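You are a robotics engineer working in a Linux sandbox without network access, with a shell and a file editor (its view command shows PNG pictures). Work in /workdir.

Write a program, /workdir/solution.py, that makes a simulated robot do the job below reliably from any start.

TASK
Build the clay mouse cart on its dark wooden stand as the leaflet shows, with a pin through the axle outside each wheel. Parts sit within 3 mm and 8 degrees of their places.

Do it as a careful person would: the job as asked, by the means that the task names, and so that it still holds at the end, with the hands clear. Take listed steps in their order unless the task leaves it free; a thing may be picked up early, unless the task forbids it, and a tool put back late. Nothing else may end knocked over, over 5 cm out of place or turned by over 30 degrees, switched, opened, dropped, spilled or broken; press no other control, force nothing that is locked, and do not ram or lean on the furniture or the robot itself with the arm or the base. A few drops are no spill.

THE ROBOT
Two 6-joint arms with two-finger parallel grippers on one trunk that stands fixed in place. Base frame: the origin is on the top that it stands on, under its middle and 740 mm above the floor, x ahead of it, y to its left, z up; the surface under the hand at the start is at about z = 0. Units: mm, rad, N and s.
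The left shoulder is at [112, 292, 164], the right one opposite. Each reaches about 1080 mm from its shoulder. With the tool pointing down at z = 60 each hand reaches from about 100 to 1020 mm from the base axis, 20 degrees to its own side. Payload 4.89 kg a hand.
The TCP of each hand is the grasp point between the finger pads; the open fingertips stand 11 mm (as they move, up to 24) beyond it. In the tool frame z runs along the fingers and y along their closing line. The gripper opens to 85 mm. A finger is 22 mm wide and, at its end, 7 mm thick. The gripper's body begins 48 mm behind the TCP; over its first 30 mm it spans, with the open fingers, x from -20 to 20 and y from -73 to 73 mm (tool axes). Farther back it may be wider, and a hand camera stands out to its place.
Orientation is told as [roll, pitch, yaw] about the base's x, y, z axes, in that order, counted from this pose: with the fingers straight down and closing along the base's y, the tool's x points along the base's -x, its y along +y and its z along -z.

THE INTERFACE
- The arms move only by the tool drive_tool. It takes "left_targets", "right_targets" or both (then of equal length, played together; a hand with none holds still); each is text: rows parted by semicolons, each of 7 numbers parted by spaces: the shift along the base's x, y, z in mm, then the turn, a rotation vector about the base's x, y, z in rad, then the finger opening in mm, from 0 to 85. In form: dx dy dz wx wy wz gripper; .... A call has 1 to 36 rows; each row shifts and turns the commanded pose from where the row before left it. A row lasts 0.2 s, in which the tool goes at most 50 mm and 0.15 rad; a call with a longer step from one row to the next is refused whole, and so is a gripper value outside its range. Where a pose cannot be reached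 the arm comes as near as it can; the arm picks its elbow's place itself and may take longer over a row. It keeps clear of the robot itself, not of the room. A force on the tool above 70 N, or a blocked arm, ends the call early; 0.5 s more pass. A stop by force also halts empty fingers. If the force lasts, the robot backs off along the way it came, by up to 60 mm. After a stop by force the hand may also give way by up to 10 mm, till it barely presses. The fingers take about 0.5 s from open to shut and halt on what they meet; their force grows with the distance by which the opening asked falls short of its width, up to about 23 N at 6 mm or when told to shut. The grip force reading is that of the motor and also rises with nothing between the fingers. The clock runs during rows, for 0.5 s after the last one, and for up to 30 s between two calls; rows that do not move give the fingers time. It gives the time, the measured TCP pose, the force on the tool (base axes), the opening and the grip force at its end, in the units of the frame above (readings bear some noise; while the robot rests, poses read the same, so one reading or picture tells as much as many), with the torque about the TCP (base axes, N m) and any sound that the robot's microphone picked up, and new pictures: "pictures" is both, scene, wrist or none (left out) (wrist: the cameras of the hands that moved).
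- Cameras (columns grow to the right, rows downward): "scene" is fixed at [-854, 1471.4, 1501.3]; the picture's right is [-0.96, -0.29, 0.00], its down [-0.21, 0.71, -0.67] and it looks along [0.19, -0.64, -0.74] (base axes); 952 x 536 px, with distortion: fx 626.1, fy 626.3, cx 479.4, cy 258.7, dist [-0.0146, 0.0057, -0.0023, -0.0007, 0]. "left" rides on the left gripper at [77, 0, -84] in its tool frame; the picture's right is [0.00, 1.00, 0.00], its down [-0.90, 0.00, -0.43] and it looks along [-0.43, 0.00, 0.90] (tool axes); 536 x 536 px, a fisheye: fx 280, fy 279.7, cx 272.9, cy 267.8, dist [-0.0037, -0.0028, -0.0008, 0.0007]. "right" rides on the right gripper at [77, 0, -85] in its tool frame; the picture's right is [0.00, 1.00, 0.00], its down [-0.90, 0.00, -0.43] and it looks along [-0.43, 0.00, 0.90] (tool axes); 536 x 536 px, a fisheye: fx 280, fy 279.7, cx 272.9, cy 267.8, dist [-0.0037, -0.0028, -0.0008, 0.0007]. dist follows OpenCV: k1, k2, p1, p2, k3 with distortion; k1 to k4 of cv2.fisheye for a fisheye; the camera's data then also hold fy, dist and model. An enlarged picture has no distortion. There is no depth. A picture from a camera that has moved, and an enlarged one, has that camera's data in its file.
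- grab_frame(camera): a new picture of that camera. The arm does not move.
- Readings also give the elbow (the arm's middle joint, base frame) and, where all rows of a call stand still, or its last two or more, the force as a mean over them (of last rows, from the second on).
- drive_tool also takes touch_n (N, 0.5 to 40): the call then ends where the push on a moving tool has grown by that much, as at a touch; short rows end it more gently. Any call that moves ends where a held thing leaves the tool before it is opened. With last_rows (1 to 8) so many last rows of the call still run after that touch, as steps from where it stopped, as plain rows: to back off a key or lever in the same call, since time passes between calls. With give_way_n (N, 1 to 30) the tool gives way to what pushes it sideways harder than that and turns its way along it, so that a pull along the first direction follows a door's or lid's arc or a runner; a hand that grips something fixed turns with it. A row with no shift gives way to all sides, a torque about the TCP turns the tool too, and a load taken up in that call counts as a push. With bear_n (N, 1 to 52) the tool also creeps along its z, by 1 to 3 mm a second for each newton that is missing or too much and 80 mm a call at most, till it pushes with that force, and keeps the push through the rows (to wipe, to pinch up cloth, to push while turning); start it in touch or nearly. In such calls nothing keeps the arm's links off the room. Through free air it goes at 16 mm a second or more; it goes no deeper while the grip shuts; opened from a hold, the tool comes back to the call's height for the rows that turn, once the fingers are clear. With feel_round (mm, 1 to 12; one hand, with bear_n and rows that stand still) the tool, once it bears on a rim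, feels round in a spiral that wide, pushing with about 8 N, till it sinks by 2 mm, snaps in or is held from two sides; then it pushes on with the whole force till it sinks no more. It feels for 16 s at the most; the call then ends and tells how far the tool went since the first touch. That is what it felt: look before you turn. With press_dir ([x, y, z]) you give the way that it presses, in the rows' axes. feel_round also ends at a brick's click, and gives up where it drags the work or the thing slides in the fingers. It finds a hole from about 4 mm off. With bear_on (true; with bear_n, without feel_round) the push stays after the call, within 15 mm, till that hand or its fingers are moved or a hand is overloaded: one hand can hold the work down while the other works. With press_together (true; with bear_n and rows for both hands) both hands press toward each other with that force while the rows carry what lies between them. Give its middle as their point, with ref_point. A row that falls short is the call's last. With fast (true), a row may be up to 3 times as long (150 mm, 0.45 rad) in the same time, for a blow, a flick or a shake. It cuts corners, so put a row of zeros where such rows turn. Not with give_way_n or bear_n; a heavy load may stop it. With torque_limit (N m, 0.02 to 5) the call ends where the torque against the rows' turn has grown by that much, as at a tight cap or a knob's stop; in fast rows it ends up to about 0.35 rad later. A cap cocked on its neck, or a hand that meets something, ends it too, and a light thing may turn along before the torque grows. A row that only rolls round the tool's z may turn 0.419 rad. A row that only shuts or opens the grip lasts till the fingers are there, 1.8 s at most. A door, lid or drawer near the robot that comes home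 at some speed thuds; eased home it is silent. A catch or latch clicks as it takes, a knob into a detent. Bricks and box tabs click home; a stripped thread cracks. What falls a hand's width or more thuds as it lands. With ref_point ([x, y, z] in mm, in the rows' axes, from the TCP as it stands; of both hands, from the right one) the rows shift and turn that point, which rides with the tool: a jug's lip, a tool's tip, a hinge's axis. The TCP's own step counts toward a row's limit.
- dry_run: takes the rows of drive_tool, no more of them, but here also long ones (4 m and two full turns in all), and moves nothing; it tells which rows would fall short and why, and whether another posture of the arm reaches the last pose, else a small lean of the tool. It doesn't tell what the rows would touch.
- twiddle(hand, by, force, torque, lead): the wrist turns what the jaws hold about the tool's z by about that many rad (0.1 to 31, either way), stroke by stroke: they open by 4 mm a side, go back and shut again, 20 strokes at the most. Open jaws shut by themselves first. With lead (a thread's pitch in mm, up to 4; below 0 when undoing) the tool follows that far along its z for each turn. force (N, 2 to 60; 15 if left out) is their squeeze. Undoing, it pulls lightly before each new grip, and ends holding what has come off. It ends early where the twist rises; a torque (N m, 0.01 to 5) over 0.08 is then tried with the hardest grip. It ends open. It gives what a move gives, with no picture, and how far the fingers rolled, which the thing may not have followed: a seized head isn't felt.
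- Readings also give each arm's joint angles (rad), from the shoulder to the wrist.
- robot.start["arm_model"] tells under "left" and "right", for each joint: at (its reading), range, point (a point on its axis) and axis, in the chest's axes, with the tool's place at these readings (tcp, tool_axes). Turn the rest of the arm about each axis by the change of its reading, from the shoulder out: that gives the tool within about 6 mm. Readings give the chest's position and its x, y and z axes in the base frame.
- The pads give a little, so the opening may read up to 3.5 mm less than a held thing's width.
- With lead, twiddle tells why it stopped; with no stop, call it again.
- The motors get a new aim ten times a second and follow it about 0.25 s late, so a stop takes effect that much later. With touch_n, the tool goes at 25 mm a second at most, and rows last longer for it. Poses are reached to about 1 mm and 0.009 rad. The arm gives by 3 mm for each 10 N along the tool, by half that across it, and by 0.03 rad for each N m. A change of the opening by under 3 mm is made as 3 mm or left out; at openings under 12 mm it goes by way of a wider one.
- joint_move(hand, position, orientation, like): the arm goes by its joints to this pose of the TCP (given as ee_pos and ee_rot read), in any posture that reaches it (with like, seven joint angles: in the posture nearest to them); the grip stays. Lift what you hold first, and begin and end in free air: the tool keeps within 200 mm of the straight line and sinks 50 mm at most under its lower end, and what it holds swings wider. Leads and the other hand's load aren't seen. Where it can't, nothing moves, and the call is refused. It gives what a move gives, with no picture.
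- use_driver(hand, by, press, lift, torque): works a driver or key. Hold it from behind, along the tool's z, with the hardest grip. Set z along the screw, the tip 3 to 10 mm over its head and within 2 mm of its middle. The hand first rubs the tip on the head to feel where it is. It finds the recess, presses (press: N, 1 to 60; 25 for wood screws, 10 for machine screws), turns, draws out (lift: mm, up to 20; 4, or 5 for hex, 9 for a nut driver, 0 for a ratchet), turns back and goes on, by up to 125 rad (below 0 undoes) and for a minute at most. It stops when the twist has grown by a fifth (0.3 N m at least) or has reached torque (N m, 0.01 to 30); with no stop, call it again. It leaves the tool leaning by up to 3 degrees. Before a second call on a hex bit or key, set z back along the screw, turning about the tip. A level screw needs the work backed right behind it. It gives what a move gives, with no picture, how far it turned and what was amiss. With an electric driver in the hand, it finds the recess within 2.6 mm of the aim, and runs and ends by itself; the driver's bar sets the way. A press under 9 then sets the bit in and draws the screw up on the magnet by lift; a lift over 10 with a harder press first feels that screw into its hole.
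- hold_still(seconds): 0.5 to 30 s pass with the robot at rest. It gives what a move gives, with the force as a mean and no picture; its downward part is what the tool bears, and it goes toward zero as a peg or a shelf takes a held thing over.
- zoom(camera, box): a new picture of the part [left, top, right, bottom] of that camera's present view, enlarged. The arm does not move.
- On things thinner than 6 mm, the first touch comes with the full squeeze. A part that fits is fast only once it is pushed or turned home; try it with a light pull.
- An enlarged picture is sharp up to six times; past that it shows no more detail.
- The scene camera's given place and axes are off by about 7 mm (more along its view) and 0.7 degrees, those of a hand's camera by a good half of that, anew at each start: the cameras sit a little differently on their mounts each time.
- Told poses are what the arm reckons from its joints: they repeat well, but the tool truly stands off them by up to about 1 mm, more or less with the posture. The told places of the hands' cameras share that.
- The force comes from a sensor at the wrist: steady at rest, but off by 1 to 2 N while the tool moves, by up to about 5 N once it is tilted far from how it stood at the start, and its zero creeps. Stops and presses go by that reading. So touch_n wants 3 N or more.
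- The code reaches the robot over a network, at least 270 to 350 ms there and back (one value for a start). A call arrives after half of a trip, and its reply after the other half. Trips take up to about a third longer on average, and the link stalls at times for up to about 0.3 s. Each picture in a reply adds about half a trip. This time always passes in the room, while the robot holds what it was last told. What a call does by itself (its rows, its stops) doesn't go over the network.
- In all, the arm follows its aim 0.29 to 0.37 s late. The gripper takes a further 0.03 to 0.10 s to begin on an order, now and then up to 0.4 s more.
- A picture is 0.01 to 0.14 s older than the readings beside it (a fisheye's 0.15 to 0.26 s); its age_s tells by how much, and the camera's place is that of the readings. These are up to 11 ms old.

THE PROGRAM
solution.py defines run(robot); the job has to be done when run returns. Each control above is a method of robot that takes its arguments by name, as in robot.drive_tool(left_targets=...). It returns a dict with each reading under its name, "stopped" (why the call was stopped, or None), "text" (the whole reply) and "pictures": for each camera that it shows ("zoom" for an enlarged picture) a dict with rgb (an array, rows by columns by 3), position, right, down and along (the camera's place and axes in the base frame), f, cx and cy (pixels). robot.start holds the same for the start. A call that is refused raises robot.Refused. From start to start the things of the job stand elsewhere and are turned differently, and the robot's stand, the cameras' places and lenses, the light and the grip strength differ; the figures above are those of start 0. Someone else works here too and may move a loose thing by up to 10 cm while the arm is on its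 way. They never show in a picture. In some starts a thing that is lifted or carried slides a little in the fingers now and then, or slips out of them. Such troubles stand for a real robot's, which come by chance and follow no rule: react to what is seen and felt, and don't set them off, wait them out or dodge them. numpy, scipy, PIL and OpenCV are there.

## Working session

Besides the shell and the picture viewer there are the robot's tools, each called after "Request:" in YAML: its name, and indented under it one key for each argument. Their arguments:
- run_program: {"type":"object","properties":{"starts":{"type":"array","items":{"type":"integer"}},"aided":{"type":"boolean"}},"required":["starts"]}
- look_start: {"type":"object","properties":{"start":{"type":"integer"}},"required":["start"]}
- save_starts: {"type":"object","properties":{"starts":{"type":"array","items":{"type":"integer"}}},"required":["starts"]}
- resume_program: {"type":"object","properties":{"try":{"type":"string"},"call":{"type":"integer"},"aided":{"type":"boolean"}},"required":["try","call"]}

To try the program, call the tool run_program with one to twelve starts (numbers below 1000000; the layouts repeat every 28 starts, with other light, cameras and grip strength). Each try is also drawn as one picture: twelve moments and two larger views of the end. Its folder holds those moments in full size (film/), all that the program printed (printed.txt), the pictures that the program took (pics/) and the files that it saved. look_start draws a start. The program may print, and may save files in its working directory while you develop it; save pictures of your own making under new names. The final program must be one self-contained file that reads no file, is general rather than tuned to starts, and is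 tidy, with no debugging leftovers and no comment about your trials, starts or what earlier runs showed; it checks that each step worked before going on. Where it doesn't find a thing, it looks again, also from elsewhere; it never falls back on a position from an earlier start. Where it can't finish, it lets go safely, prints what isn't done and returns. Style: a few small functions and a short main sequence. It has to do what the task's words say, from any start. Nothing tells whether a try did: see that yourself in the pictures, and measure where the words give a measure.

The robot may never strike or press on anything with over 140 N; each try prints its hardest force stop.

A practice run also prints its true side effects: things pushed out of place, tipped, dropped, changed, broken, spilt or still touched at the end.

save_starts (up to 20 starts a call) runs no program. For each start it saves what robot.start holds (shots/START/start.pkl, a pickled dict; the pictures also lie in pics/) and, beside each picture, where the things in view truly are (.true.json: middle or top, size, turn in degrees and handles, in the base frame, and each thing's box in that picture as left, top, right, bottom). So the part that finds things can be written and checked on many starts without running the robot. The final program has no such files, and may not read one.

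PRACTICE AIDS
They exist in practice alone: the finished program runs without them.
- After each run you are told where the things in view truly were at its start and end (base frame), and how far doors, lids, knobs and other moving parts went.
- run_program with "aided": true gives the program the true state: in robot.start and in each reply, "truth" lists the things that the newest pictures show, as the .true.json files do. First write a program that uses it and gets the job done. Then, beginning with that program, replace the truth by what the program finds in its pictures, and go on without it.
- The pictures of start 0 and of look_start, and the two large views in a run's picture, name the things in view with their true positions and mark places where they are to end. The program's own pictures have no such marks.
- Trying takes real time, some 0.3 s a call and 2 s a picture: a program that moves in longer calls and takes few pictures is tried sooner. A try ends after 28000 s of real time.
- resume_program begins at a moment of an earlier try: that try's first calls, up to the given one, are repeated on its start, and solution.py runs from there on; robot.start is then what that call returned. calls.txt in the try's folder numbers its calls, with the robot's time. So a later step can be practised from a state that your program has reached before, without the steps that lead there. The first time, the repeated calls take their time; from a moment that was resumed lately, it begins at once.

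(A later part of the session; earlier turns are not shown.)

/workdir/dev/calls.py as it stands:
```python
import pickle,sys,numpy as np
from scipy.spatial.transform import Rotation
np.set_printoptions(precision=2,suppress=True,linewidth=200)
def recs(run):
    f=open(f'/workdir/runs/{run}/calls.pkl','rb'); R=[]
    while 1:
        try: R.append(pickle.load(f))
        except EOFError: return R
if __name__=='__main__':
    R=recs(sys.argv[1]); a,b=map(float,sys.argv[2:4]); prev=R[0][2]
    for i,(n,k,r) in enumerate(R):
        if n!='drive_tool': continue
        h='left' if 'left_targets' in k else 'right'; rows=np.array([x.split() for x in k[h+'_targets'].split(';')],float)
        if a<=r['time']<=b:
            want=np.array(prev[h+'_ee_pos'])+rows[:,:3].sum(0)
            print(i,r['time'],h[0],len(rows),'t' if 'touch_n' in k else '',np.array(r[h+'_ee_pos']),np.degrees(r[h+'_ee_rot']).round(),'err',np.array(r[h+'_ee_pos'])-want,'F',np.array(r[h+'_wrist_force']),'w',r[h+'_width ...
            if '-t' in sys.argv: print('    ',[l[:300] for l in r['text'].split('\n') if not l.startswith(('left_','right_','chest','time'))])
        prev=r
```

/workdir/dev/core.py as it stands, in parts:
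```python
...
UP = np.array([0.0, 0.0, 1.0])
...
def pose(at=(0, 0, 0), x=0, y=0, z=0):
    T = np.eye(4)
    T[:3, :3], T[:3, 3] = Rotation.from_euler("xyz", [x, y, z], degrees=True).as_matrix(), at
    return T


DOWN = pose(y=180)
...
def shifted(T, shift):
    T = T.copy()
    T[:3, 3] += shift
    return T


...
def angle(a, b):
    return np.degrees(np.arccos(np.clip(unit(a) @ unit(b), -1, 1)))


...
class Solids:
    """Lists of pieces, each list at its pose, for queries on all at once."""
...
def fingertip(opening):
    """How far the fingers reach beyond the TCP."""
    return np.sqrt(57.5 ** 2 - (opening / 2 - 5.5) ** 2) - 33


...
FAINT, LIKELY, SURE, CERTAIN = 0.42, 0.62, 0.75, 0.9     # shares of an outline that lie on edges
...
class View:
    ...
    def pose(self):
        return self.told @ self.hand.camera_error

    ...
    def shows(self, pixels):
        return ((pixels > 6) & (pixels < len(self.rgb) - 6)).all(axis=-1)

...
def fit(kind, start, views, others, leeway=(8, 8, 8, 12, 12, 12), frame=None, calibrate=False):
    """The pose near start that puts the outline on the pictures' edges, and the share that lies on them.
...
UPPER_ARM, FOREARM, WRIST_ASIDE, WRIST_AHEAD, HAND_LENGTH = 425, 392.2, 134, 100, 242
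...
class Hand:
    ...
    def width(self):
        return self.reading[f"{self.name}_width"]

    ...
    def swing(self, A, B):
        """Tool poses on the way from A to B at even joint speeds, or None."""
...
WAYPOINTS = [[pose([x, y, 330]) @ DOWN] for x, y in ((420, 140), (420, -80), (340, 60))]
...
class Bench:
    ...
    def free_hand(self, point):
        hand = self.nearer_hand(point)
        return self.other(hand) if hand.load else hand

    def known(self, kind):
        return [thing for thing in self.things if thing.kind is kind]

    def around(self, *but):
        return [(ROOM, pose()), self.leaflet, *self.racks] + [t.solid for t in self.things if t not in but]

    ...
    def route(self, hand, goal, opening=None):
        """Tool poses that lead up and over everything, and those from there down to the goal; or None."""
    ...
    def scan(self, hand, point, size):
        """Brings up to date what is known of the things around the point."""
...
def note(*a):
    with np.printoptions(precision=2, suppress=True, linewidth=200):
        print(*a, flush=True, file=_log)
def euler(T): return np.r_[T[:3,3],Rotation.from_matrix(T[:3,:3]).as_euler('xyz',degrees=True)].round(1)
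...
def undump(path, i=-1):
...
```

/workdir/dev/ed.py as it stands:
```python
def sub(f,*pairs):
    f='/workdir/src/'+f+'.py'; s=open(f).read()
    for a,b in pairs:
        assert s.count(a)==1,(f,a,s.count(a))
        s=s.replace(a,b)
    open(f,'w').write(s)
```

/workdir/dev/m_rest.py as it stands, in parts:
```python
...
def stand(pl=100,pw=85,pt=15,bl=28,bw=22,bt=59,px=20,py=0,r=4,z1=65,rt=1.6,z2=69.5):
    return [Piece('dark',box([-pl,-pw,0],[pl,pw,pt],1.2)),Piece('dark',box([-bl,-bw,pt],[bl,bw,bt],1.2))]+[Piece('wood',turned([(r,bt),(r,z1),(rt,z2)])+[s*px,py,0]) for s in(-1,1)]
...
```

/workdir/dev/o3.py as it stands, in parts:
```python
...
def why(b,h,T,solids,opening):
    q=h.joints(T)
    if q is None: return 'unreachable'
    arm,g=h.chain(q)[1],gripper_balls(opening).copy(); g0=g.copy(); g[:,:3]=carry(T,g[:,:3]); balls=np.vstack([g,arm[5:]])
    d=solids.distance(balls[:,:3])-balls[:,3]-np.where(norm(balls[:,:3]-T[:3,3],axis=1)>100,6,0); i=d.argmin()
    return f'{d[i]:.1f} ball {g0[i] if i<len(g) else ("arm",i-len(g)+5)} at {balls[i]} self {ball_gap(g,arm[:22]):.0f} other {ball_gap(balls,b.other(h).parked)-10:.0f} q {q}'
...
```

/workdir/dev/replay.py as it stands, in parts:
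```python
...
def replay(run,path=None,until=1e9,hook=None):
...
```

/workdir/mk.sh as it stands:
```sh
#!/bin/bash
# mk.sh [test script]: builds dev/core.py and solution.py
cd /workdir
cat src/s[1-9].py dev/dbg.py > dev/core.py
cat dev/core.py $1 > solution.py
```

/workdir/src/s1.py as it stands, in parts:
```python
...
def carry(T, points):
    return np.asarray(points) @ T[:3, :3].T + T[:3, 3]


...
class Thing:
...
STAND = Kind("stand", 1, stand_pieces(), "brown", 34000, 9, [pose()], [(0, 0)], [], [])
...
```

```bash
cd /workdir; sed -n '560,592p' runs/018_start112/log.txt | grep -v "track \(pin\|wheel\)" | cut -c1-170; python dev/calls.py 018_start112 975 1100 | head -20 | cut -c1-120; awk '/^mount front left pin/,/would not/' runs/018_start115/log.txt | head -60 | cut -c1-110
```

```text
    rival throne 0.88 0.65
    rival throne 0.88 0.61
    rival throne 0.88 0.6
  track throne [337.7 102.6  72.8   0.2   0.4   6.4] by [-0.02  0.98 -1.2 ] 0.88
seen parasol [ 460.2 -343.    44.4] 135 0.92
  track parasol [ 417.2 -351.6   88.3  155.1   38.8  154.8] by [0.09 0.12 0.24] 0.93
plan parasol [ 417.2 -351.6   88.3  155.1   38.8  154.8] 24 31 12.3
pick parasol left [ 468.1 -331.5   56.2   28.   -36.4 -162.1] 8 28 948.1
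  track parasol [ 417.8 -350.4   89.4  156.4   38.1  154.9] by [0.62 1.21 1.07] 0.59
  track parasol [ 417.1 -349.6   91.5  159.2   36.3  155.1] by [-0.67  0.8   2.11] 0.74
  width 7.6 [ 1.1 -1.3  1. ]
  weight [ 0.   0.2 -0.3]
  weight [ 0.2 -0.1 -0.4]
  load [-0.4  0.1  0.1  0.  -0.4 -0.4] 0.82 7.6
  load [-0.8  0.1 -0.9 -0.1  4.9 -0.2] 0.9 7.6
aside True 3 [ 385.  -272.5    2.6   32.6   63.6  -54.4] [ 399.7 -324.6   39.4   49.8   31.4  100.7] 1009.8
  load [-0.5  0.1 -0.   0.   0.7 -0.6] 0.76 7.6
  load [-0.8  0.2 -0.9 -0.2  5.  -0.4] 0.92 7.6
  track parasol [ 377.4 -265.2    2.3   24.4   62.4  -58.6] by [-7.85  7.13 -1.81] 0.05
seen parasol [ 340.4 -306.3   23.8] 69 0.88
seen parasol [ 298.4 -342.9   50.3] 108 0.11
SETBACK there is no way for the left hand [4, ('None', 987.2), ('None', 1091.9)]
SETBACK there is no way for the left hand [5, ('None', 987.2), ('None', 1099.7)]
SETBACK there is no way for the left hand [6, ('None', 987.2), ('None', 1099.7)]
SETBACK there is no way for the left hand [7, ('None', 987.2), ('None', 1099.7)]
460 983.5 l 1  [400.4 619.8 330.5] [0. 0. 0.] err [ 0.  -0.1  0. ] F [0.  0.1 0.5] w 28.4  
461 987.2 r 13  [ 399.  -260.3  330.2] [0. 0. 0.] err [-0.29 -0.17 -0.27] F [ 0.2 -0.1 -0.1] w 85.3  
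462 995.2 l 34  [ 483.7 -304.5  163. ] [  28.  -36. -162.] err [-0.46 -0.16 -0.1 ] F [ 1.  -0.9  0.6] w 28.4  
463 999.4 l 4 t [ 483.8 -304.6   88.1] [  28.  -36. -162.] err [-0.16 -0.46 -0.1 ] F [ 1.  -1.1  0.6] w 28.4  
465 1003.1 l 10 t [ 468.5 -330.9   56.2] [  28.  -38. -163.] err [ 0.47  1.   -0.33] F [ 1.1 -1.1  0.5] w 28.4  
467 1005.2 l 1  [ 468.5 -330.8   56.2] [  29.  -38. -163.] err [0.  0.1 0. ] F [ 1.1 -1.3  1. ] w 7.6  
468 1007.0 l 4  [ 468.4 -331.1   65.9] [  28.  -38. -163.] err [-0.1 -0.3 -0.3] F [ 1.  -0.9 -0.4] w 7.6  
469 1009.8 l 9  [ 468.1 -330.8   96.3] [  28.  -38. -163.] err [-0.07 -0.51  0.47] F [ 1.2 -1.2 -0.5] w 7.6  
471 1027.2 l 36  [ 420.8 -115.5  320.7] [-28.  46.   4.] err [ 0.28 -0.17  0.22] F [ 1.8 -1.1  0.3] w 7.6  
472 1030.3 l 10  [ 399.8 -102.6  325.3] [ 50.  31. 101.] err [-0.43  0.04  0.12] F [ 1.9 -1.2 -0.8] w 7.6  
473 1047.6 l 17 t [ 399.5 -325.7   78.8] [ 50.  31. 101.] err [-0.21 -1.05 -0.55] F [ 1.4 -0.7  0.4] w 7.6  
475 1053.5 l 21 t [ 399.7 -326.7   41.1] [48. 28. 96.] err [0.87 1.   0.9 ] F [ 1.4 -0.9  0.3] w 7.6  
476 1054.9 l 1  [ 399.8 -326.8   41.2] [48. 28. 96.] err [ 0.1 -0.1  0.1] F [ 1.5 -1.   0.6] w 27.6  
477 1057.1 l 6  [ 431.5 -309.6   67.4] [48. 28. 96.] err [ 0.05 -0.35 -0.55] F [ 1.3 -0.7 -0.2] w 27.6  
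478 1065.9 l 36  [531.4 -98.4 329.4] [-12.  15.  -3.] err [ 0.41 -0.03  0.99] F [0.3 0.5 0.3] w 27.6  
479 1067.5 l 3  [ 539.9 -167.   302.5] [-15.  19.  -4.] err [-0.5   0.52 -0.65] F [0.6 0.4 0.8] w 27.6  
480 1076.7 l 9 t [ 528.4 -234.5  137.5] [-14.  20.  -3.] err [-0.41  0.07 -0.22] F [ 0.6 -0.1  1. ] w 27.6  
481 1078.3 l 1  [ 528.4 -234.5  137.6] [-14.  20.  -3.] err [0.  0.  0.1] F [0.6 0.1 1.2] w 85.3  
483 1084.9 l 25  [ 305.4 -171.7  160.4] [-12.  22.  87.] err [ 0.26 -0.28  0.33] F [0.  0.1 0.8] w 85.3  
484 1087.1 l 2 t [ 305.4 -170.6  134.7] [-12.  22.  86.] err [ 0.22  0.53 -0.59] F [-0.3 -0.4  0.9] w 85.3  
mount front left pin [326.6  30.  109.1   1.5 -20.1  66.1] 32.6 1.0 629.7
  load [-0.   0.1  0.   0.9 -0.2 -0.4] 0.98 12.7
  load [-0.3  0.2  0.3  1.   0.2 -0.4] 0.98 12.7
  track body [ 367.9  108.4   61.1    0.1   -0.  -173.4] by [-0.08 -0.74  0.06] 0.81
  miss [71.27  0.88] [0.7 0.1 1.7] None
  load [ 0.2 -0.1 -0.   0.5 -0.3 -0.1] 0.87 12.7
  load [ 3.5  0.  -5.2  0.9 -2.3 -0.3] 1.0 12.7
  track body [ 368.1  108.2   61.     0.     0.1 -173.5] by [ 0.07 -0.95 -0.07] 0.92
  miss [26.95  3.08] [1.4 0.2 0.4] None
  load [ 0.1  0.1 -0.   0.2  0.1 -0.1] 1.0 12.7
  load [ 1.3  0.1 -2.6  0.2 -0.2 -0.1] 1.0 12.7
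  track body [ 367.7  109.    61.1   -0.     0.3 -173. ] by [-0.34 -0.17  0.06] 0.98
  miss [22.62  1.54] [0.5 0.1 0.8] None
  load [-0.1  0.1 -0.  -0.1  0.2  0. ] 1.0 12.7
  load [ 1.2  0.1 -2.5  0.  -0.2 -0. ] 1.0 12.7
  track body [ 367.6  109.1   61.2   -0.     0.3 -173.1] by [-0.44 -0.06  0.09] 0.98
  miss [22.87  0.87] [1.1 0.  0.9] None
  load [-0.1  0.  -0.  -0.1  0.3  0. ] 1.0 12.7
  load [ 1.3  0.1 -2.6 -0.1 -0.6  0. ] 0.99 12.7
  track body [ 367.6  109.    61.2    0.     0.4 -173. ] by [-0.47 -0.11  0.16] 0.99
  miss [23.01  0.74] [ 0.3  0.6 -0.2] None
  load [-0.   0.1 -0.  -0.1  0.2  0. ] 1.0 12.7
  load [ 1.5  0.1 -2.8  0.1 -0.6 -0. ] 1.0 12.7
  track body [ 367.5  108.9   61.1   -0.     0.2 -173.1] by [-0.57 -0.23  0.03] 0.98
  miss [22.58  0.43] [0.6 0.2 0.9] None
  load [-0.   0.2 -0.  -0.5 -0.   0.2] 1.0 12.7
  load [ 1.3  0.2 -2.8 -0.3 -0.1  0.2] 1.0 12.7
  track body [ 368.   107.7   61.1   -0.1    0.3 -173.5] by [ 0.01 -1.41  0.07] 0.98
  miss [20.29  1.31] [0.8 1.3 3.9] STOP
  load [-0.1  0.2 -0.  -0.3  0.4  0.1] 1.0 12.7
  load [ 1.2  0.2 -2.6 -0.2  0.   0.1] 1.0 12.7
  track body [ 367.4  108.8   61.1   -0.     0.2 -172.9] by [-0.61 -0.33  0.02] 0.99
  miss [22.17  0.63] [1.  0.8 0.9] None
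  load [-0.1  0.2 -0.  -0.4  0.2  0.2] 0.99 12.7
  load [ 1.   0.2 -2.4 -0.1  0.4  0.1] 1.0 12.7
  track body [ 367.5  109.2   61.2    0.     0.3 -172.9] by [-0.53  0.12  0.08] 0.92
  miss [22.78  0.75] [0.5 0.8 0.5] None
  load [-0.1  0.2 -0.1 -0.4  0.2  0.1] 1.0 12.7
  load [ 1.6  0.2 -3.3 -0.4 -0.5  0.2] 1.0 12.7
  track body [ 367.6  109.1   61.2    0.     0.3 -172.9] by [-0.43 -0.03  0.11] 0.96
  miss [23.41  1.02] [0.8 0.4 0.6] None
  load [-0.1  0.2 -0.1 -0.4  0.4  0.1] 0.99 12.7
  load [ 1.2  0.2 -2.6 -0.3 -0.1  0.1] 0.99 12.7
  track body [ 368.   108.8   61.1    0.     0.2 -173.2] by [-0.03 -0.35 -0.02] 0.97
  miss [22.83  0.5 ] [0.6 0.  0.6] None
  load [-0.1  0.2 -0.  -0.5  0.2  0.2] 0.98 12.7
  load [ 1.1  0.2 -2.7 -0.2  0.   0.1] 1.0 12.7
  track body [ 367.6  109.3   61.2    0.     0.3 -172.9] by [-0.4   0.19  0.12] 0.95
  miss [22.94  0.44] [0.4 0.2 1.1] None
  load [-0.   0.2 -0.  -0.6  0.2  0.2] 1.0 12.7
  load [ 1.1  0.2 -2.7 -0.5  0.2  0.2] 1.0 12.7
  track body [ 367.9  107.7   61.1   -0.1    0.3 -173.4] by [-0.15 -1.47  0.06] 0.96
  miss [20.29  1.32] [1.2 0.8 4.4] STOP
  load [-0.2  0.1 -0.  -0.6  0.3  0.2] 1.0 12.7
  load [ 1.2  0.2 -2.5 -0.4 -0.1  0.2] 1.0 12.7
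  track body [ 367.5  109.1   61.1    0.     0.2 -172.7] by [-0.5  -0.03  0.03] 0.95
  miss [22.45  2.33] [1.1 0.2 0.6] None
  load [-0.1  0.2 -0.  -0.5  0.2  0.2] 1.0 12.7
  load [ 1.1  0.2 -2.5 -0.4  0.1  0.2] 1.0 12.7
  track body [ 367.5  109.    61.1    0.     0.2 -172.7] by [-0.56 -0.11  0.03] 0.97
```

```bash
cd /workdir; cat > dev/slides.py <<'E'
import glob,re,sys,numpy as np
num=lambda s:[float(x) for x in re.findall(r'-?\d+\.?\d*',s)]
for f in sorted(sum((glob.glob(f'runs/{r}_*/log.txt') for r in sys.argv[1:]),[])):
    L=open(f).read().split('\n'); ctx=''; i=0; stop=False
    while i<len(L)-1:
        l=L[i]
        if l.startswith(('pick','mount','aside')): ctx=' '.join(l.split('[')[0].split())[:24]+' '+str([round(x) for x in num(l.split('[')[-1].split(']')[0])[3:5]]); n=0
        if l.startswith('  load') and L[i+1].startswith('  load'):
            a,b=num(l),num(L[i+1]); i+=1; n+=1
            if b[6]>max(a[6]+.1,.62) or np.linalg.norm(a[:3])>2:
                m=next((x for x in L[i:i+3] if 'miss' in x),'')
                print(f[5:17].replace('start',''),ctx,n,a[6],b[:7],round(num(m)[0]) if m else '','STOP' if 'STOP' in m else '')
        i+=1
E
python dev/slides.py 011 012 013 017 018 | cut -c1-130 | head -90
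```

```text
011_14/ mount front right pin [0, -1] 7 0.82 [0.5, 0.1, -0.6, 0.1, 1.8, 0.0, 0.92] 15 
011_14/ mount parasol [4, 80] 1 0.74 [5.1, 0.4, -3.1, 0.2, -0.6, 0.6, 0.91] 78 
011_14/ aside True 3 [0, 13] 1 0.49 [-4.9, 0.0, 3.5, -0.0, 0.8, -0.0, 0.84]  
011_16/ pick throne right [4, 21] 1 0.83 [-1.3, 0.0, 1.2, 0.6, -2.8, 0.1, 0.99]  
011_17/ mount rear right pin [-1, 0] 2 0.77 [1.4, -0.1, -1.5, -0.6, -0.5, -0.1, 0.93] 25 
011_2/l mount body [0, 15] 10 0.76 [-0.8, 0.4, 2.8, 0.4, 2.4, 0.0, 0.87] 3 
011_5/l mount front left pin [0, 0] 1 0.71 [0.6, -0.1, -0.8, 0.2, -0.1, -0.0, 0.9] 72 
011_6/l mount rear left pin [1, 0] 2 0.62 [-0.0, 0.3, -0.0, 0.1, 0.3, -0.0, 0.78] 24 
011_6/l mount front right pin [0, 0] 2 0.76 [0.8, 0.7, -0.7, 0.9, -0.7, 0.5, 0.89] 24 
011_6/l mount parasol [-1, -70] 1 0.71 [-1.2, 0.0, 10.5, -0.4, -11.7, 0.5, 0.84] 70 
011_6/l mount parasol [-1, -70] 2 0.78 [-0.1, 0.3, -9.5, 0.2, 6.6, -0.4, 0.91] 29 
011_9/l pick wheel left [0, 8] 1 0.86 [0.1, 0.1, 2.1, -0.2, -1.7, -0.2, 0.97]  
012_32/ mount front right pin [1, 0] 2 0.78 [2.1, 0.1, -2.5, 0.7, -0.6, 0.0, 0.91] 27 
012_35/ mount rear right wheel [0, 0] 1 0.84 [-0.6, 0.2, 3.3, 0.0, 0.6, -0.3, 0.99] 47 
012_35/ mount rear right wheel [0, 0] 2 0.61 [-0.9, 0.0, 6.3, 0.0, 1.3, -0.1, 1.0] 40 
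012_36/ pick wheel left [0, -2] 1 0.56 [3.4, 0.5, 5.7, 0.0, -5.6, 0.1, 1.0]  
012_36/ mount rear right pin [0, 0] 6 0.82 [1.9, 0.3, -1.9, 0.0, 0.4, 0.0, 0.93] 26 
012_37/ mount body [0, 31] 1 0.73 [0.5, 0.1, 0.0, -0.3, -17.0, 0.0, 0.85] 66 
012_37/ mount front right wheel [0, 0] 2 0.83 [-0.7, 0.0, 3.2, -0.0, 1.8, -0.2, 0.99] 40 
012_38/ pick throne left [0, 0] 1 0.88 [-1.5, 0.6, 2.0, 0.3, 1.5, -0.0, 0.99]  
012_39/ mount front left pin [0, -1] 4 0.72 [0.4, 0.1, -0.6, 0.0, 2.1, -0.0, 0.93] 15 
012_40/ mount parasol [-1, -70] 1 0.7 [-0.9, -0.0, 9.2, -0.0, -9.6, 0.2, 1.0] 70 
012_41/ mount rear right wheel [0, 0] 5 0.83 [-0.2, 0.1, 2.7, 0.2, 0.0, -0.1, 0.99] 40 
012_43/ mount front right wheel [0, 0] 1 0.55 [-0.2, 0.1, 6.1, 0.1, 2.1, -0.1, 1.0] 48 
012_43/ mount front left pin [-1, 0] 5 0.72 [0.6, 0.1, -1.3, -0.8, 0.6, 0.0, 0.88] 15 
012_43/ mount front right pin [0, 0] 3 0.74 [2.0, -0.0, -2.7, -0.4, -0.7, 0.0, 0.9] 16 
012_54/ mount rear left wheel [0, 0] 2 0.84 [-0.8, -0.2, 2.6, -0.1, 0.6, -0.2, 0.96] 39 
012_54/ pick wheel left [0, 0] 1 0.84 [-0.7, -0.2, 2.6, -0.1, 0.6, -0.2, 0.97]  
012_54/ mount front right wheel [-1, 0] 1 0.62 [-0.6, -0.2, 4.2, -0.3, -4.3, -0.1, 0.92] 46 
012_54/ mount rear right pin [0, -1] 1 0.48 [0.1, -0.4, 1.7, 0.1, 0.1, 0.0, 0.67] 70 
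012_54/ mount parasol [1, -60] 1 0.75 [1.8, -0.3, 16.0, 0.3, 3.4, 0.0, 0.99] 62 
012_54/ mount parasol [0, -61] 18 0.99 [2.3, 0.2, -1.4, -0.1, -1.6, -0.1, 0.99] 14 
012_54/ mount parasol [0, -61] 19 0.71 [3.7, 0.0, -7.1, -0.3, -4.7, 0.0, 0.96] 5 STOP
012_54/ mount parasol [-1, -60] 1 0.9 [-4.0, -0.1, 5.0, 0.1, -6.4, -0.2, 0.79] 74 
012_54/ mount parasol [0, -52] 3 0.8 [5.7, -0.1, -0.7, 0.0, -2.5, 0.2, 0.95] 21 
013_25/ mount front left pin [0, -1] 2 0.75 [0.7, 0.1, -1.9, -0.0, 0.0, 0.0, 0.88] 25 
013_25/ mount rear right pin [-1, 0] 1 0.6 [1.9, -0.2, -2.7, -0.8, 0.0, 0.1, 0.83] 74 
013_35/ mount body [0, 15] 2 0.76 [-0.8, -0.2, 2.7, -0.1, 3.1, -0.1, 0.88] 12 
013_35/ mount front right pin [0, 0] 2 0.75 [1.8, -0.1, -2.1, 0.2, -1.2, 0.1, 0.87] 25 
013_37/ mount body [0, 31] 1 0.21 [0.4, -0.2, 0.2, -0.2, -24.9, 1.2, 0.86] 67 
013_37/ mount rear left wheel [0, 0] 2 0.78 [-0.9, -0.1, 4.3, -0.1, -0.1, -0.3, 0.96] 40 
013_37/ mount rear right wheel [0, 0] 1 0.8 [-1.3, -0.2, 3.7, 0.1, 0.0, -0.1, 0.95] 48 
013_37/ mount rear left pin [0, -1] 2 0.75 [1.9, -0.1, -2.4, -1.0, -0.1, 0.0, 0.86] 25 
013_54/ mount front left pin [-1, 0] 5 0.63 [2.4, -0.1, -3.1, -0.8, -0.2, -0.2, 0.75] 17 
013_57/ pick wheel left [-10, 33] 1 0.8 [-0.3, -0.1, 0.2, -3.0, -1.8, -0.3, 0.93]  
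013_57/ aside False 2 [-13, 35] 1 0.44 [0.1, 0.2, 7.6, 2.1, -2.7, 0.2, 0.86]  
013_57/ mount rear left wheel [-38, 36] 1 0.15 [-2.2, -0.1, 4.8, -1.2, 6.8, 1.6, 0.95] 46 
013_60/ mount rear right pin [0, 0] 2 0.75 [0.7, 0.0, -0.9, -0.1, 0.4, 0.0, 0.91] 23 
013_69/ mount body [0, 15] 1 0.73 [-0.4, 0.2, 3.7, -0.1, 1.0, -0.1, 0.97] 61 
013_69/ mount front left pin [-1, 0] 4 0.74 [-0.3, 0.4, 0.5, -0.9, 1.0, 0.3, 0.87] 13 
013_69/ mount throne [0, 0] 1 0.65 [-0.0, 0.1, 3.7, -0.5, 0.5, -0.2, 0.99] 62 
013_71/ pick wheel left [0, 4] 1 0.49 [2.2, 0.2, 6.3, -0.0, -9.4, -0.1, 1.0]  
013_71/ mount front left pin [0, 0] 4 0.74 [1.3, 0.2, -1.9, -0.5, 0.1, 0.1, 0.94] 16 
013_71/ mount throne [0, 0] 1 0.81 [-0.0, 0.4, 5.1, 0.3, -0.2, 0.0, 0.99] 59 
013_71/ mount parasol [0, -70] 7 0.77 [-2.4, 0.1, -2.3, -0.0, 12.4, 0.4, 0.9] 20 
013_71/ mount parasol [0, -70] 8 0.74 [1.8, 0.1, 3.2, 0.3, -12.4, -0.5, 0.98] 22 
017_101 mount rear left wheel [0, -1] 1 0.77 [-0.6, 0.1, 3.8, 0.7, 1.4, -0.4, 1.0] 48 
017_102 mount front left wheel [1, 0] 1 0.58 [2.0, -0.0, 6.7, -0.1, -3.4, 0.0, 0.97] 48 
017_102 mount front right pin [0, 0] 1 0.69 [1.6, -0.0, -2.1, 0.4, -0.1, 0.0, 0.82] 73 
017_102 mount throne [0, -20] 1 0.62 [1.2, 0.1, 3.6, 0.4, -1.6, 0.0, 1.0] 60 
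017_107 mount front right wheel [0, 0] 1 0.57 [1.5, -0.1, 5.3, -0.1, -6.4, -0.0, 0.99] 47 
017_86/ mount front left pin [0, -1] 3 0.65 [0.8, -0.1, -1.2, -0.1, 1.5, -0.1, 0.88] 15 
017_89/ mount rear right wheel [0, 0] 1 0.78 [-1.4, 0.0, 3.3, -0.2, -1.0, 0.0, 0.96] 47 
017_93/ mount body [0, 30] 1 0.19 [0.5, -0.0, -0.2, -0.4, -24.2, 1.0, 0.85] 68 
017_93/ mount throne [1, 19] 1 0.59 [-3.9, -0.1, 11.2, 0.5, -0.5, 0.1, 1.0] 53 
017_97/ mount rear right pin [0, 0] 1 0.67 [-0.3, -0.1, -0.3, -0.1, 1.9, -0.0, 0.82] 72 
017_97/ mount throne [0, -1] 1 0.63 [-0.9, 0.5, 5.2, 0.8, 0.9, -0.1, 1.0] 60 
018_112 pick body left [0, 8] 2 0.74 [-0.1, 0.3, 2.6, 0.3, 1.0, -0.2, 0.95]  
018_112 pick wheel left [0, 3] 1 0.81 [-0.9, 0.2, 3.2, 0.1, 0.4, -0.3, 0.96]  
018_112 aside True 3 [50, 31] 1 0.76 [-0.8, 0.2, -0.9, -0.2, 5.0, -0.4, 0.92]  
018_115 mount body [0, 0] 1 0.52 [-0.3, 0.3, 4.7, 0.0, 0.7, -0.1, 0.94] 57 
018_115 mount front left pin [2, -20] 2 0.87 [3.5, 0.0, -5.2, 0.9, -2.3, -0.3, 1.0] 27 
018_115 mount front left pin [0, -18] 6 0.69 [-2.5, 0.1, 4.3, 0.5, -3.6, -0.1, 0.98] 10 
018_115 mount front right pin [0, -1] 2 0.82 [1.1, 0.2, -1.4, 0.4, 0.6, -0.0, 0.96] 24 
```

```bash
cd /workdir; cat dev/replay.py; cd dev; cat > o16.py <<'E'
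from o3 import *
b=undump('../runs/018_start112/dumps.pkl',5); h=b.left; s=Solids(b.around())
print(euler(h.pose@DOWN),h.width(),why(b,h,h.pose,s,85)); print(euler(b.right.pose@DOWN), b.slack)
for sl in (0,3):
    b.slack=sl; print(sl,b.route(h,h.home) is not None)
for k in range(0,9): print(why(b,h,shifted(h.pose,25*k*UP),s,85)[:150])
for T in h.swing(shifted(h.pose,100*UP),h.home)[::2]: print(euler(T@DOWN),why(b,h,T,s,85)[:110])
E
python o16.py
```

```text
"""replay.py RUN [module]: replays a recorded try offline; returns bench at the end of the record"""
import sys,glob,pickle,importlib.util,os,numpy as np
from PIL import Image
class End(BaseException): pass
class Replay:
    class Refused(Exception): pass
    def __init__(s,d,until=1e9):
        s.rec=[];f=open(d+'/calls.pkl','rb'); s.until=until
        while 1:
            try: s.rec.append(pickle.load(f))
            except EOFError: break
        s.start=s.rec[0][2]; s.i=0; s.pics=iter(sorted(glob.glob(d+'/pics/*_zoom.png'),key=lambda p:int(os.path.basename(p).split('_')[0])))
    def __getattr__(s,name):
        def call(**k):
            s.i+=1
            if s.i>=len(s.rec) or s.rec[s.i][2].get('time',0)>s.until: raise End()
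            n,kk,r=s.rec[s.i]
            if n!=name: print('DIVERGED',s.i,n,name,r.get('time')); raise End()
            if n=='zoom': r['pictures']['zoom']['rgb']=np.array(Image.open(next(s.pics)).convert('RGB'))
            return r
        return call
def module(path):
    sp=importlib.util.spec_from_file_location('sol',path); m=importlib.util.module_from_spec(sp); sys.modules['sol']=m; sp.loader.exec_module(m); return m
def replay(run,path=None,until=1e9,hook=None):
    d='/workdir/runs/'+run; os.chdir('/tmp'); m=module(path or d+'/solution.py'); box=[]
    init=m.Bench.__init__
    def spy(s,r): init(s,r); box.append(s)
    m.Bench.__init__=spy; m.views=[]; ph=m.Hand.photo
    def photo(s,*a): v=ph(s,*a); v.time=s.reading.get('time'); m.views.append(v); return v
    m.Hand.photo=photo
    if hook: hook(m)
    try: m._run(Replay(d,until))
    except End: pass
    except m.Setback as e: print('raised',e)
    return m,box[0]
[ 247.1 -234.6  188.3  -18.    11.    86.7] 85.3 45.4 ball ('arm', np.int64(28)) at [137.4  -98.99 383.6   46.  ] self 193 other 37 q [-1.16  0.38  1.66  2.35  1.77  2.68]
[ 399.  -260.3  330.2    0.2    0.    -0. ] 0
0 False
3 False
45.4 ball ('arm', np.int64(28)) at [137.4  -98.99 383.6   46.  ] self 193 other 37 q [-1.16  0.38  1.66  2.35  1.77  2.68]
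45.4 ball ('arm', np.int64(28)) at [137.4  -98.99 408.6   46.  ] self 195 other 22 q [-1.16  0.35  1.62  2.29  1.77  2.68]
45.4 ball ('arm', np.int64(28)) at [137.4  -98.99 433.6   46.  ] self 196 other 10 q [-1.16  0.33  1.58  2.23  1.77  2.68]
45.4 ball ('arm', np.int64(28)) at [137.4  -98.99 458.6   46.  ] self 196 other -1 q [-1.16  0.31  1.54  2.17  1.77  2.68]
45.4 ball ('arm', np.int64(28)) at [137.4  -98.99 483.6   46.  ] self 197 other -12 q [-1.16  0.3   1.5   2.11  1.77  2.68]
45.4 ball ('arm', np.int64(28)) at [137.4  -98.99 508.6   46.  ] self 197 other -20 q [-1.16  0.29  1.45  2.04  1.77  2.68]
45.4 ball ('arm', np.int64(28)) at [137.4  -98.99 533.6   46.  ] self 198 other -24 q [-1.16  0.28  1.39  1.98  1.77  2.68]
45.4 ball ('arm', np.int64(28)) at [137.4  -98.99 558.6   46.  ] self 197 other -21 q [-1.16  0.27  1.33  1.92  1.77  2.68]
45.4 ball ('arm', np.int64(28)) at [137.4  -98.99 583.6   46.  ] self 197 other -19 q [-1.16  0.27  1.27  1.86  1.77  2.68]
[ 284.4 -213.5  291.4  -18.5    8.6   84.1] 76.2 ball ('arm', np.int64(28)) at [168.18 -86.45 488.66  46.  ] self 197 other -37 q [-1.1   0.28  1.51  2.09
[ 352.9 -165.3  297.3  -18.6    4.    79.1] 106.0 ball ('arm', np.int64(5)) at [-53.59 341.63 164.    52.  ] self 198 other -48 q [-0.97  0.24  1.53  2.05
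[ 412.5 -110.   302.7  -17.6   -0.3   74. ] 106.0 ball ('arm', np.int64(5)) at [-42.3  327.38 164.    52.  ] self 198 other -55 q [-0.84  0.2   1.55  2.02
[462.8 -49.2 307.6 -15.8  -3.9  68.7] 106.0 ball ('arm', np.int64(5)) at [-29.24 314.74 164.    52.  ] self 198 other -5 q [-0.7   0.17  1.58  1.98 
[503.2  15.6 312.1 -13.3  -6.8  63.2] 106.0 ball ('arm', np.int64(5)) at [-14.64 303.93 164.    52.  ] self 199 other 64 q [-0.57  0.13  1.6   1.95 
[533.7  82.9 316.1 -10.4  -8.8  57.4] 106.0 ball ('arm', np.int64(5)) at [  1.26 295.12 164.    52.  ] self 199 other 137 q [-0.44  0.09  1.62  1.91
[554.3 151.1 319.6  -7.3  -9.9  51.5] 90.5 ball [ -5.   -67.5  -40.99   9.  ] at [600.54 109.93 368.91   9.  ] self 199 other 209 q [-0.31  0.05  1.
[565.4 218.8 322.6  -4.3 -10.   45.6] 81.9 ball [ -5.   -67.5  -40.99   9.  ] at [609.15 171.68 368.69   9.  ] self 199 other 281 q [-0.18  0.01  1.
[567.4 284.8 325.2  -1.6  -9.4  39.6] 82.9 ball [ -5.   -67.5  -40.99   9.  ] at [608.11 232.45 368.29   9.  ] self 199 other 350 q [-0.04 -0.02  1.
[561.  347.9 327.3   0.5  -8.1  33.8] 84.7 ball [ -42.    0. -100.   25.] at [584.31 362.4  432.21  25.  ] self 199 other 417 q [ 0.09 -0.06  1.72  
[547.1 407.  328.9   2.   -6.5  28. ] 85.8 ball ('arm', np.int64(5)) at [ 90.03 285.31 164.    52.  ] self 199 other 434 q [ 0.22 -0.1   1.74  1.74 
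[526.6 461.3 330.    2.7  -4.7  22.4] 80.0 ball ('arm', np.int64(5)) at [107.47 290.42 164.    52.  ] self 196 other 431 q [ 0.35 -0.14  1.76  1.71 
[500.6 510.1 330.7   2.8  -3.   16.8] 80.0 ball ('arm', np.int64(5)) at [124.08 297.78 164.    52.  ] self 187 other 426 q [ 0.48 -0.18  1.79  1.67 
[470.1 553.  330.9   2.3  -1.5  11.2] 80.0 ball ('arm', np.int64(5)) at [139.59 307.26 164.    52.  ] self 181 other 422 q [ 0.61 -0.21  1.81  1.64 
[436.2 589.6 330.7   1.3  -0.5   5.6] 80.0 ball ('arm', np.int64(5)) at [153.72 318.7  164.    52.  ] self 181 other 418 q [ 0.75 -0.25  1.83  1.6  
[400. 620. 330.  -0.  -0.   0.] 80.0 ball ('arm', np.int64(5)) at [166.21 331.9  164.    52.  ] self 184 other 416 q [ 0.88 -0.29  1.86  1.57 
```

```bash
cd /workdir/dev; export OMP_NUM_THREADS=1 OPENBLAS_NUM_THREADS=1; cat > e13.py <<'E'
import sys; from replay import *
def hook(m):
    old=m.gauge_load; pose,inv=m.pose,m.inv; out=open(f'/tmp/g_{sys.argv[1]}.txt','w')
    def g(bench,hand,views=()):
        load=hand.load; gr=load.grasped; n=len(m.views); r=old(bench,hand,views); views=list(views)+m.views[n:]
        pads,exp=hand.pose@pose([0,0,m.fingertip(load.width)-7]),hand.pose@gr
        plumb=pads@pose(y=np.degrees(np.arctan2(-pads[2,0],-pads[2,2])))
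        def f(lee,fr):
            T,s=m.fit(load.kind,exp,views,bench.around()[1:],lee,fr); e=m.euler(inv(plumb)@T@inv(exp)@plumb); return [float(x) for x in e[[0,2,4]]]+[round(float(s),2)]
        print(repr((load.kind.name,round(hand.reading['time']),round(m.angle(pads[:3,2],-m.UP)),f((1.5,.4,.4,1,1.5,1),pads),f((3,.6,12,1.5,15,1.5),pads),f((.4,.6,12,1.5,15,1.5),plumb),f((1,.6,12,1.5,15,1.5),plumb),bool(load.grasped is not gr))),file=out,flush=True)
        return r
    m.gauge_load=g
replay(sys.argv[1],hook=hook)
E
(for r in 017_start102 017_start86 017_start93; do python e13.py $r; done > /tmp/e1.out 2>&1 &); for r in 017_start97 017_start107 017_start101; do python e13.py $r; done > /tmp/e2.out 2>&1; cat /tmp/e1.out /tmp/e2.out; wc -l /tmp/g_*
```

```text
   67 /tmp/g_017_start101.txt
  101 /tmp/g_017_start102.txt
   71 /tmp/g_017_start107.txt
   74 /tmp/g_017_start86.txt
   65 /tmp/g_017_start93.txt
   73 /tmp/g_017_start97.txt
  451 total
```

```bash
cd /workdir/dev; cat > e14.py <<'E'
import glob,numpy as np
R=[(f[-7:-4],)+eval(l) for f in sorted(glob.glob('/tmp/g_*')) for l in open(f)]
for r in R:
    firm=r[4]
    if any(s[3]>max(firm[3]+.1,.62) for s in r[5:8]) or r[8]: print(*r)
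for k in ('pin','wheel','throne','parasol','body'):
    X=[r for r in R if r[1]==k and not r[8]]
    print(k,len(X),[ (np.mean([r[i][:3] for r in X],0).round(1).tolist(),np.std([r[i][:3] for r in X],0).round(1).tolist(),round(np.mean([r[i][3] for r in X]),2).item()) for i in (4,5,6)])
E
python e14.py
```

```text
101 wheel 215 0 [1.0, 0.1, 0.5, 0.77] [-0.6, 3.8, 1.4, 1.0] [-0.0, 3.7, 0.0, 0.99] [-0.1, 3.7, 0.2, 0.99] True
102 wheel 298 1 [2.4, 0.1, 1.0, 0.58] [-0.1, 6.4, 1.8, 0.96] [0.2, 6.4, 1.2, 0.99] [0.2, 6.4, 1.3, 0.95] True
102 pin 743 1 [0.2, 0.0, 0.1, 0.69] [1.6, -2.1, -0.1, 0.82] [0.1, -0.9, 1.4, 0.66] [0.1, -0.9, 1.4, 0.7] True
102 throne 811 20 [1.4, 0.7, 1.3, 0.62] [-0.1, 3.8, -1.6, 1.0] [-0.1, 3.8, -1.6, 1.0] [-0.1, 3.8, -1.6, 1.0] True
107 wheel 405 0 [0.7, 0.1, 0.3, 0.57] [-1.2, 5.2, 0.2, 0.96] [0.0, 5.2, -2.8, 0.95] [0.1, 5.2, -3.0, 0.95] True
107 pin 697 1 [0.5, 0.0, 0.3, 0.71] [-0.2, -0.3, 2.0, 0.75] [0.0, -0.7, 2.0, 0.84] [-0.1, -0.7, 2.0, 0.79] False
t86 pin 576 1 [-0.1, -0.0, 0.4, 0.65] [0.8, -1.2, 1.5, 0.88] [0.0, -0.3, 2.3, 0.88] [0.1, -0.3, 2.2, 0.89] True
t93 body 147 30 [-1.3, 0.5, -1.2, 0.19] [0.4, -0.4, -24.2, 0.85] [0.4, -0.4, -24.2, 0.85] [0.4, -0.4, -24.2, 0.85] True
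t93 throne 791 20 [0.3, -0.1, 0.2, 0.59] [0.0, 11.9, -0.5, 1.0] [-0.1, 12.0, -0.4, 1.0] [-0.1, 12.1, -0.3, 1.0] True
t97 pin 649 0 [0.4, 0.0, 0.3, 0.67] [-0.3, -0.3, 1.9, 0.82] [0.1, 0.3, 0.7, 0.74] [-0.0, -3.6, 3.5, 0.76] True
t97 throne 794 1 [0.9, 0.2, 0.3, 0.63] [-1.0, 5.2, 0.9, 1.0] [-0.2, 4.9, -0.3, 0.99] [-0.7, 5.1, 0.5, 0.98] True
pin 149 [([0.1, -0.0, 0.2], [0.3, 0.0, 0.4], 0.82), ([0.2, -0.4, 0.3], [1.2, 1.6, 1.9], 0.79), ([0.0, -0.2, 0.7], [0.0, 1.1, 0.9], 0.8)]
wheel 162 [([0.0, 0.0, 0.0], [0.1, 0.1, 0.1], 1.0), ([0.1, 0.1, -0.2], [0.5, 0.3, 1.2], 0.99), ([0.0, -0.0, 0.1], [0.0, 0.3, 0.3], 0.99)]
throne 38 [([0.1, -0.0, -0.1], [0.3, 0.1, 0.4], 0.98), ([0.2, -0.1, -0.2], [0.4, 0.3, 0.5], 0.97), ([0.1, -0.1, -0.0], [0.2, 0.3, 0.3], 0.97)]
parasol 60 [([-0.1, -0.1, -0.2], [0.2, 0.3, 0.3], 0.94), ([-0.3, 0.3, -1.7], [1.0, 1.3, 2.5], 0.94), ([0.0, 0.3, -1.9], [0.1, 1.4, 2.5], 0.93)]
body 33 [([0.0, 0.1, 0.2], [0.1, 0.1, 0.1], 0.9), ([0.0, 0.2, 0.4], [0.1, 0.3, 0.5], 0.9), ([0.0, 0.2, 0.3], [0.1, 0.2, 0.3], 0.9)]
```

```bash
cd /workdir; python - <<'E'
import sys; sys.path.insert(0,'dev')
from ed import sub
sub('s6',('''    """Measures how the part lies between the fingers, where it may have slid; tells whether it shows."""''',
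'''    """Measures how the part lies between the fingers, and tells whether it shows.

    It may have pivoted between the pads, or slid along what is or was the plumb line.
    """'''),
('''
    def fitted(turn, leeway):
        return fit(load.kind, pads @ pose(y=turn) @ inv(pads) @ expected, views, bench.around()[1:], leeway, pads)

    firm, firm_share = fitted(0, (1.5, 0.4, 0.4, 1, 1.5, 1))
    turns = [0] if firm_share > LIKELY else [0, 20, -20, 40, -40]
    slid, slid_share = max((fitted(turn, (3, 0.6, 12, 1.5, 15, 1.5)) for turn in turns), key=lambda pair: pair[1])
    for T, share in ((firm, firm_share), (slid, slid_share)): note('  load', euler(inv(pads) @ T @ inv(expected) @ pads), round(share, 2), hand.width()) #DBG
''','''    plumb, others = pads @ pose(y=np.degrees(np.arctan2(-pads[2, 0], -pads[2, 2]))), bench.around()[1:]
    firm, firm_share = fit(load.kind, expected, views, others, (1.5, 0.4, 0.4, 1, 1.5, 1), pads)
    leeway = (0.4 + angle(load.origin[2, :3], expected[2, :3]) / 15, 0.6, 12, 1.5, 15, 1.5)
    starts = [pads @ pose(y=turn) @ inv(pads) @ expected for turn in (0, 20, -20, 40, -40)]
    slid, slid_share = max((fit(load.kind, start, views, others, leeway, plumb)
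                            for start in (starts[:1] if firm_share > LIKELY else starts)), key=lambda pair: pair[1])
    for T, share in ((firm, firm_share), (slid, slid_share)): note('  load', euler(inv(plumb) @ T @ inv(expected) @ plumb), round(share, 2), hand.width()) #DBG
'''),
('''    bench.scan(hand, carry(place, load.kind.middle), 260)''','''    bench.scan(bench.free_hand(place[:3, 3]), carry(place, load.kind.middle), 260)'''))
sub('s4',('''            for via in ([], *WAYPOINTS, [hand.home]):
''','''            for back, onward in product((0, 2, 3, 4), ([], *WAYPOINTS, [hand.home])):
                via = hand.trail[:back] + onward
'''),
('''        over, down = route
''','''        over, down = route
        hand.trail.insert(0, over[-1])
'''),
('''                start = start if start[0, 0] < 0 else start @ pose(z=180)
''',''),
('''                    self.things = [Thing(STAND, T)]''','''                    self.things = [Thing(STAND, facing_robot(T))]'''),
('''        for rack in filter(None''','''        for stand in self.known(STAND):
            stand.pose = facing_robot(stand.pose)
        for rack in filter(None'''))
sub('s3',('''        self.load = None
''','''        self.load = None
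        self.trail = []     # where its swings through free air have ended, the latest first
'''))
sub('s1',('''def fingertip(opening):''','''def facing_robot(T):
    """Of the stand's two like poses, the one in which the mouse will face the robot."""
    return T if T[0, 0] < 0 else T @ pose(z=180)


def fingertip(opening):'''))
E
./mk.sh; cd dev; cat > o16.py <<'E'
from o3 import *
b=undump('../runs/018_start112/dumps.pkl',5); h=b.left
h.trail=[h.pose]+[pose(p[:3],*p[3:])@DOWN for p in ([305.4,-171.7,160.4,-12,22,87],[539.9,-167,302.5,-15,19,-4],[399.8,-102.6,325.3,50,31,101])]
r=b.route(h,h.home); print(r and [euler(T@DOWN)[:3] for T in r[0][::3]])
E
python o16.py; grep -n "STAND = " ../src/s1.py
```

```text
[array([ 247.1, -234.6,  188.3]), array([ 305.4, -171.7,  160.4]), array([406.5, -96.5, 180.9]), array([485.9,  -4. , 201.3]), array([540.6,  99.6, 221.4]), array([569.6, 207.8, 241.1]), array([573.5, 314.3, 260.4]), array([554.5, 413.1, 279. ]), array([516. , 499.3, 296.9]), array([462.8, 569. , 313.9]), array([400., 620., 330.])]
262:STAND = Kind("stand", 1, stand_pieces(), "brown", 34000, 9, [pose()], [(0, 0)], [], [])
```

```bash
cd /workdir; cat > final.sh <<'E'
#!/bin/bash
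cd /workdir; cat src/s[1-9].py | grep -v '#DBG' | cat -s | python -c "
import sys,re
s=sys.stdin.read()
s=re.sub(r'\n+(?=(def |class |@|# -----))',lambda m:'\n\n\n',s)
s=re.sub(r'(?m)^(@[^\n]*)\n+',r'\1\n',s)
s=re.sub(r'(?m)^(# -----[^\n]*)\n+',r'\1\n\n',s)
sys.stdout.write(s)" > ${1:-solution.py}
E
chmod +x final.sh; ./final.sh /tmp/final.py; wc /tmp/final.py; awk 'length>120{print FILENAME":"FNR": "$0}' /tmp/final.py; python -m pyflakes /tmp/final.py; python -m pycodestyle --max-line-length=120 /tmp/final.py | head -20; python - <<'E'
import re,collections
s=open('/tmp/final.py').read(); c=collections.Counter(re.findall(r'[A-Za-z_]\w*',s))
print([n for n in set(re.findall(r'(?m)^\s*(?:def|class) (\w+)',s))|set(re.findall(r'\b[A-Z][A-Z_]{2,}\b',s)) if c[n]<2])
print(len(re.findall(r'\n\n\n\n',s)), re.findall(r'(?m)^    .*\n\n[A-Z].*',s)[:20])
E
```

```text
 1488  8955 70402 /tmp/final.py
/tmp/final.py:457:     return miss, np.c_[pull, np.cross(local, pull), -push, -np.cross(seen, push)], weight, sure * (abs(miss) < 1 + 0.3 * scale)
/tmp/final.py:606:     ([-900, -900, 345], [900, -487, 490]), ([-900, -900, 345], [900, -525, 670]), ([-900, -900, 670], [900, -487, 1500]))]
/tmp/final.py:686:         bend = np.arccos(np.clip((out ** 2 + up ** 2 - UPPER_ARM ** 2 - FOREARM ** 2) / (2 * UPPER_ARM * FOREARM), -1, 1))
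/tmp/final.py:698:         links = [(-130 * UP, 0 * UP, 65, 3), (70 * aside, 138 * aside, 65, 2), (138 * aside, elbow + 138 * aside, 52, 8),
['__post_init__', 'TCP', 'YXZ', 'BORDER_REPLICATE', 'INTER_LINEAR', 'MORPH_CLOSE', 'CC_STAT_AREA']
0 ['    return T\n\nDOWN = pose(y=180)', '    return np.sqrt(57.5 ** 2 - (opening / 2 - 5.5) ** 2) - 33\n\nFINGERTIPS = [Piece("finger", box([-11, 42.5, -27], [11, 49.5, 10]) * [1, side, 1]) for side in (-1, 1)]', '        return self.kind.pieces, self.pose\n\nROUND = [pose(z=z) for z in range(0, 360, 15)]', '    way_out: np.ndarray\n\nAXLE_ENDS = {"rear left": (-1, 1), "front left": (1, 1), "rear right": (-1, -1), "front right": (1, -1)}']
python3.13: No module named pyflakes
python3.13: No module named pycodestyle
```

```bash
cd /workdir; cat > final.sh <<'E'
#!/bin/bash
cd /workdir; cat src/s[1-9].py | grep -v '#DBG' | python -c "
import sys,re
s=re.sub(r'\n{4,}','\n\n\n',sys.stdin.read())
sys.stdout.write(re.sub(r'\n+(?=# -----)','\n\n\n',s))" > ${1:-solution.py}
E
python - <<'E'
import sys; sys.path.insert(0,'dev')
from ed import sub
sub('s2',("""    return miss, np.c_[pull, np.cross(local, pull), -push, -np.cross(seen, push)], weight, sure * (abs(miss) < 1 + 0.3 * scale)
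""","""    slopes = np.c_[pull, np.cross(local, pull), -push, -np.cross(seen, push)]
    return miss, slopes, weight, sure * (abs(miss) < 1 + 0.3 * scale)
"""))
sub('s3',("""    ([700, -900, 0], [1200, 1200, 1500]), ([-900, -1200, 0], [900, -690, 1500]),
    ([-900, -900, 345], [900, -487, 490]), ([-900, -900, 345], [900, -525, 670]), ([-900, -900, 670], [900, -487, 1500]))]
""","""    ([700, -900, 0], [1200, 1200, 1500]), ([-900, -1200, 0], [900, -690, 1500]), ([-900, -900, 345], [900, -487, 490]),
    ([-900, -900, 345], [900, -525, 670]), ([-900, -900, 670], [900, -487, 1500]))]
"""),
("""        bend = np.arccos(np.clip((out ** 2 + up ** 2 - UPPER_ARM ** 2 - FOREARM ** 2) / (2 * UPPER_ARM * FOREARM), -1, 1))
""","""        stretch = (out ** 2 + up ** 2 - UPPER_ARM ** 2 - FOREARM ** 2) / (2 * UPPER_ARM * FOREARM)
        bend = np.arccos(np.clip(stretch, -1, 1))
"""),
("""        links = [(-130 * UP, 0 * UP, 65, 3), (70 * aside, 138 * aside, 65, 2), (138 * aside, elbow + 138 * aside, 52, 8),
                 (elbow + 20 * aside, elbow + 150 * aside, 60, 3), (elbow + 7 * aside, knuckle + 7 * aside, 42, 9),
""","""        links = [(-130 * UP, 0 * UP, 65, 3), (70 * aside, 138 * aside, 65, 2),
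                 (138 * aside, elbow + 138 * aside, 52, 8), (elbow + 20 * aside, elbow + 150 * aside, 60, 3),
                 (elbow + 7 * aside, knuckle + 7 * aside, 42, 9),
"""))
E
./final.sh /tmp/final.py; awk 'length>120{print FILENAME":"FNR": "$0}' /tmp/final.py; ./mk.sh; python -c "import solution"
```

```text
(no output)
```

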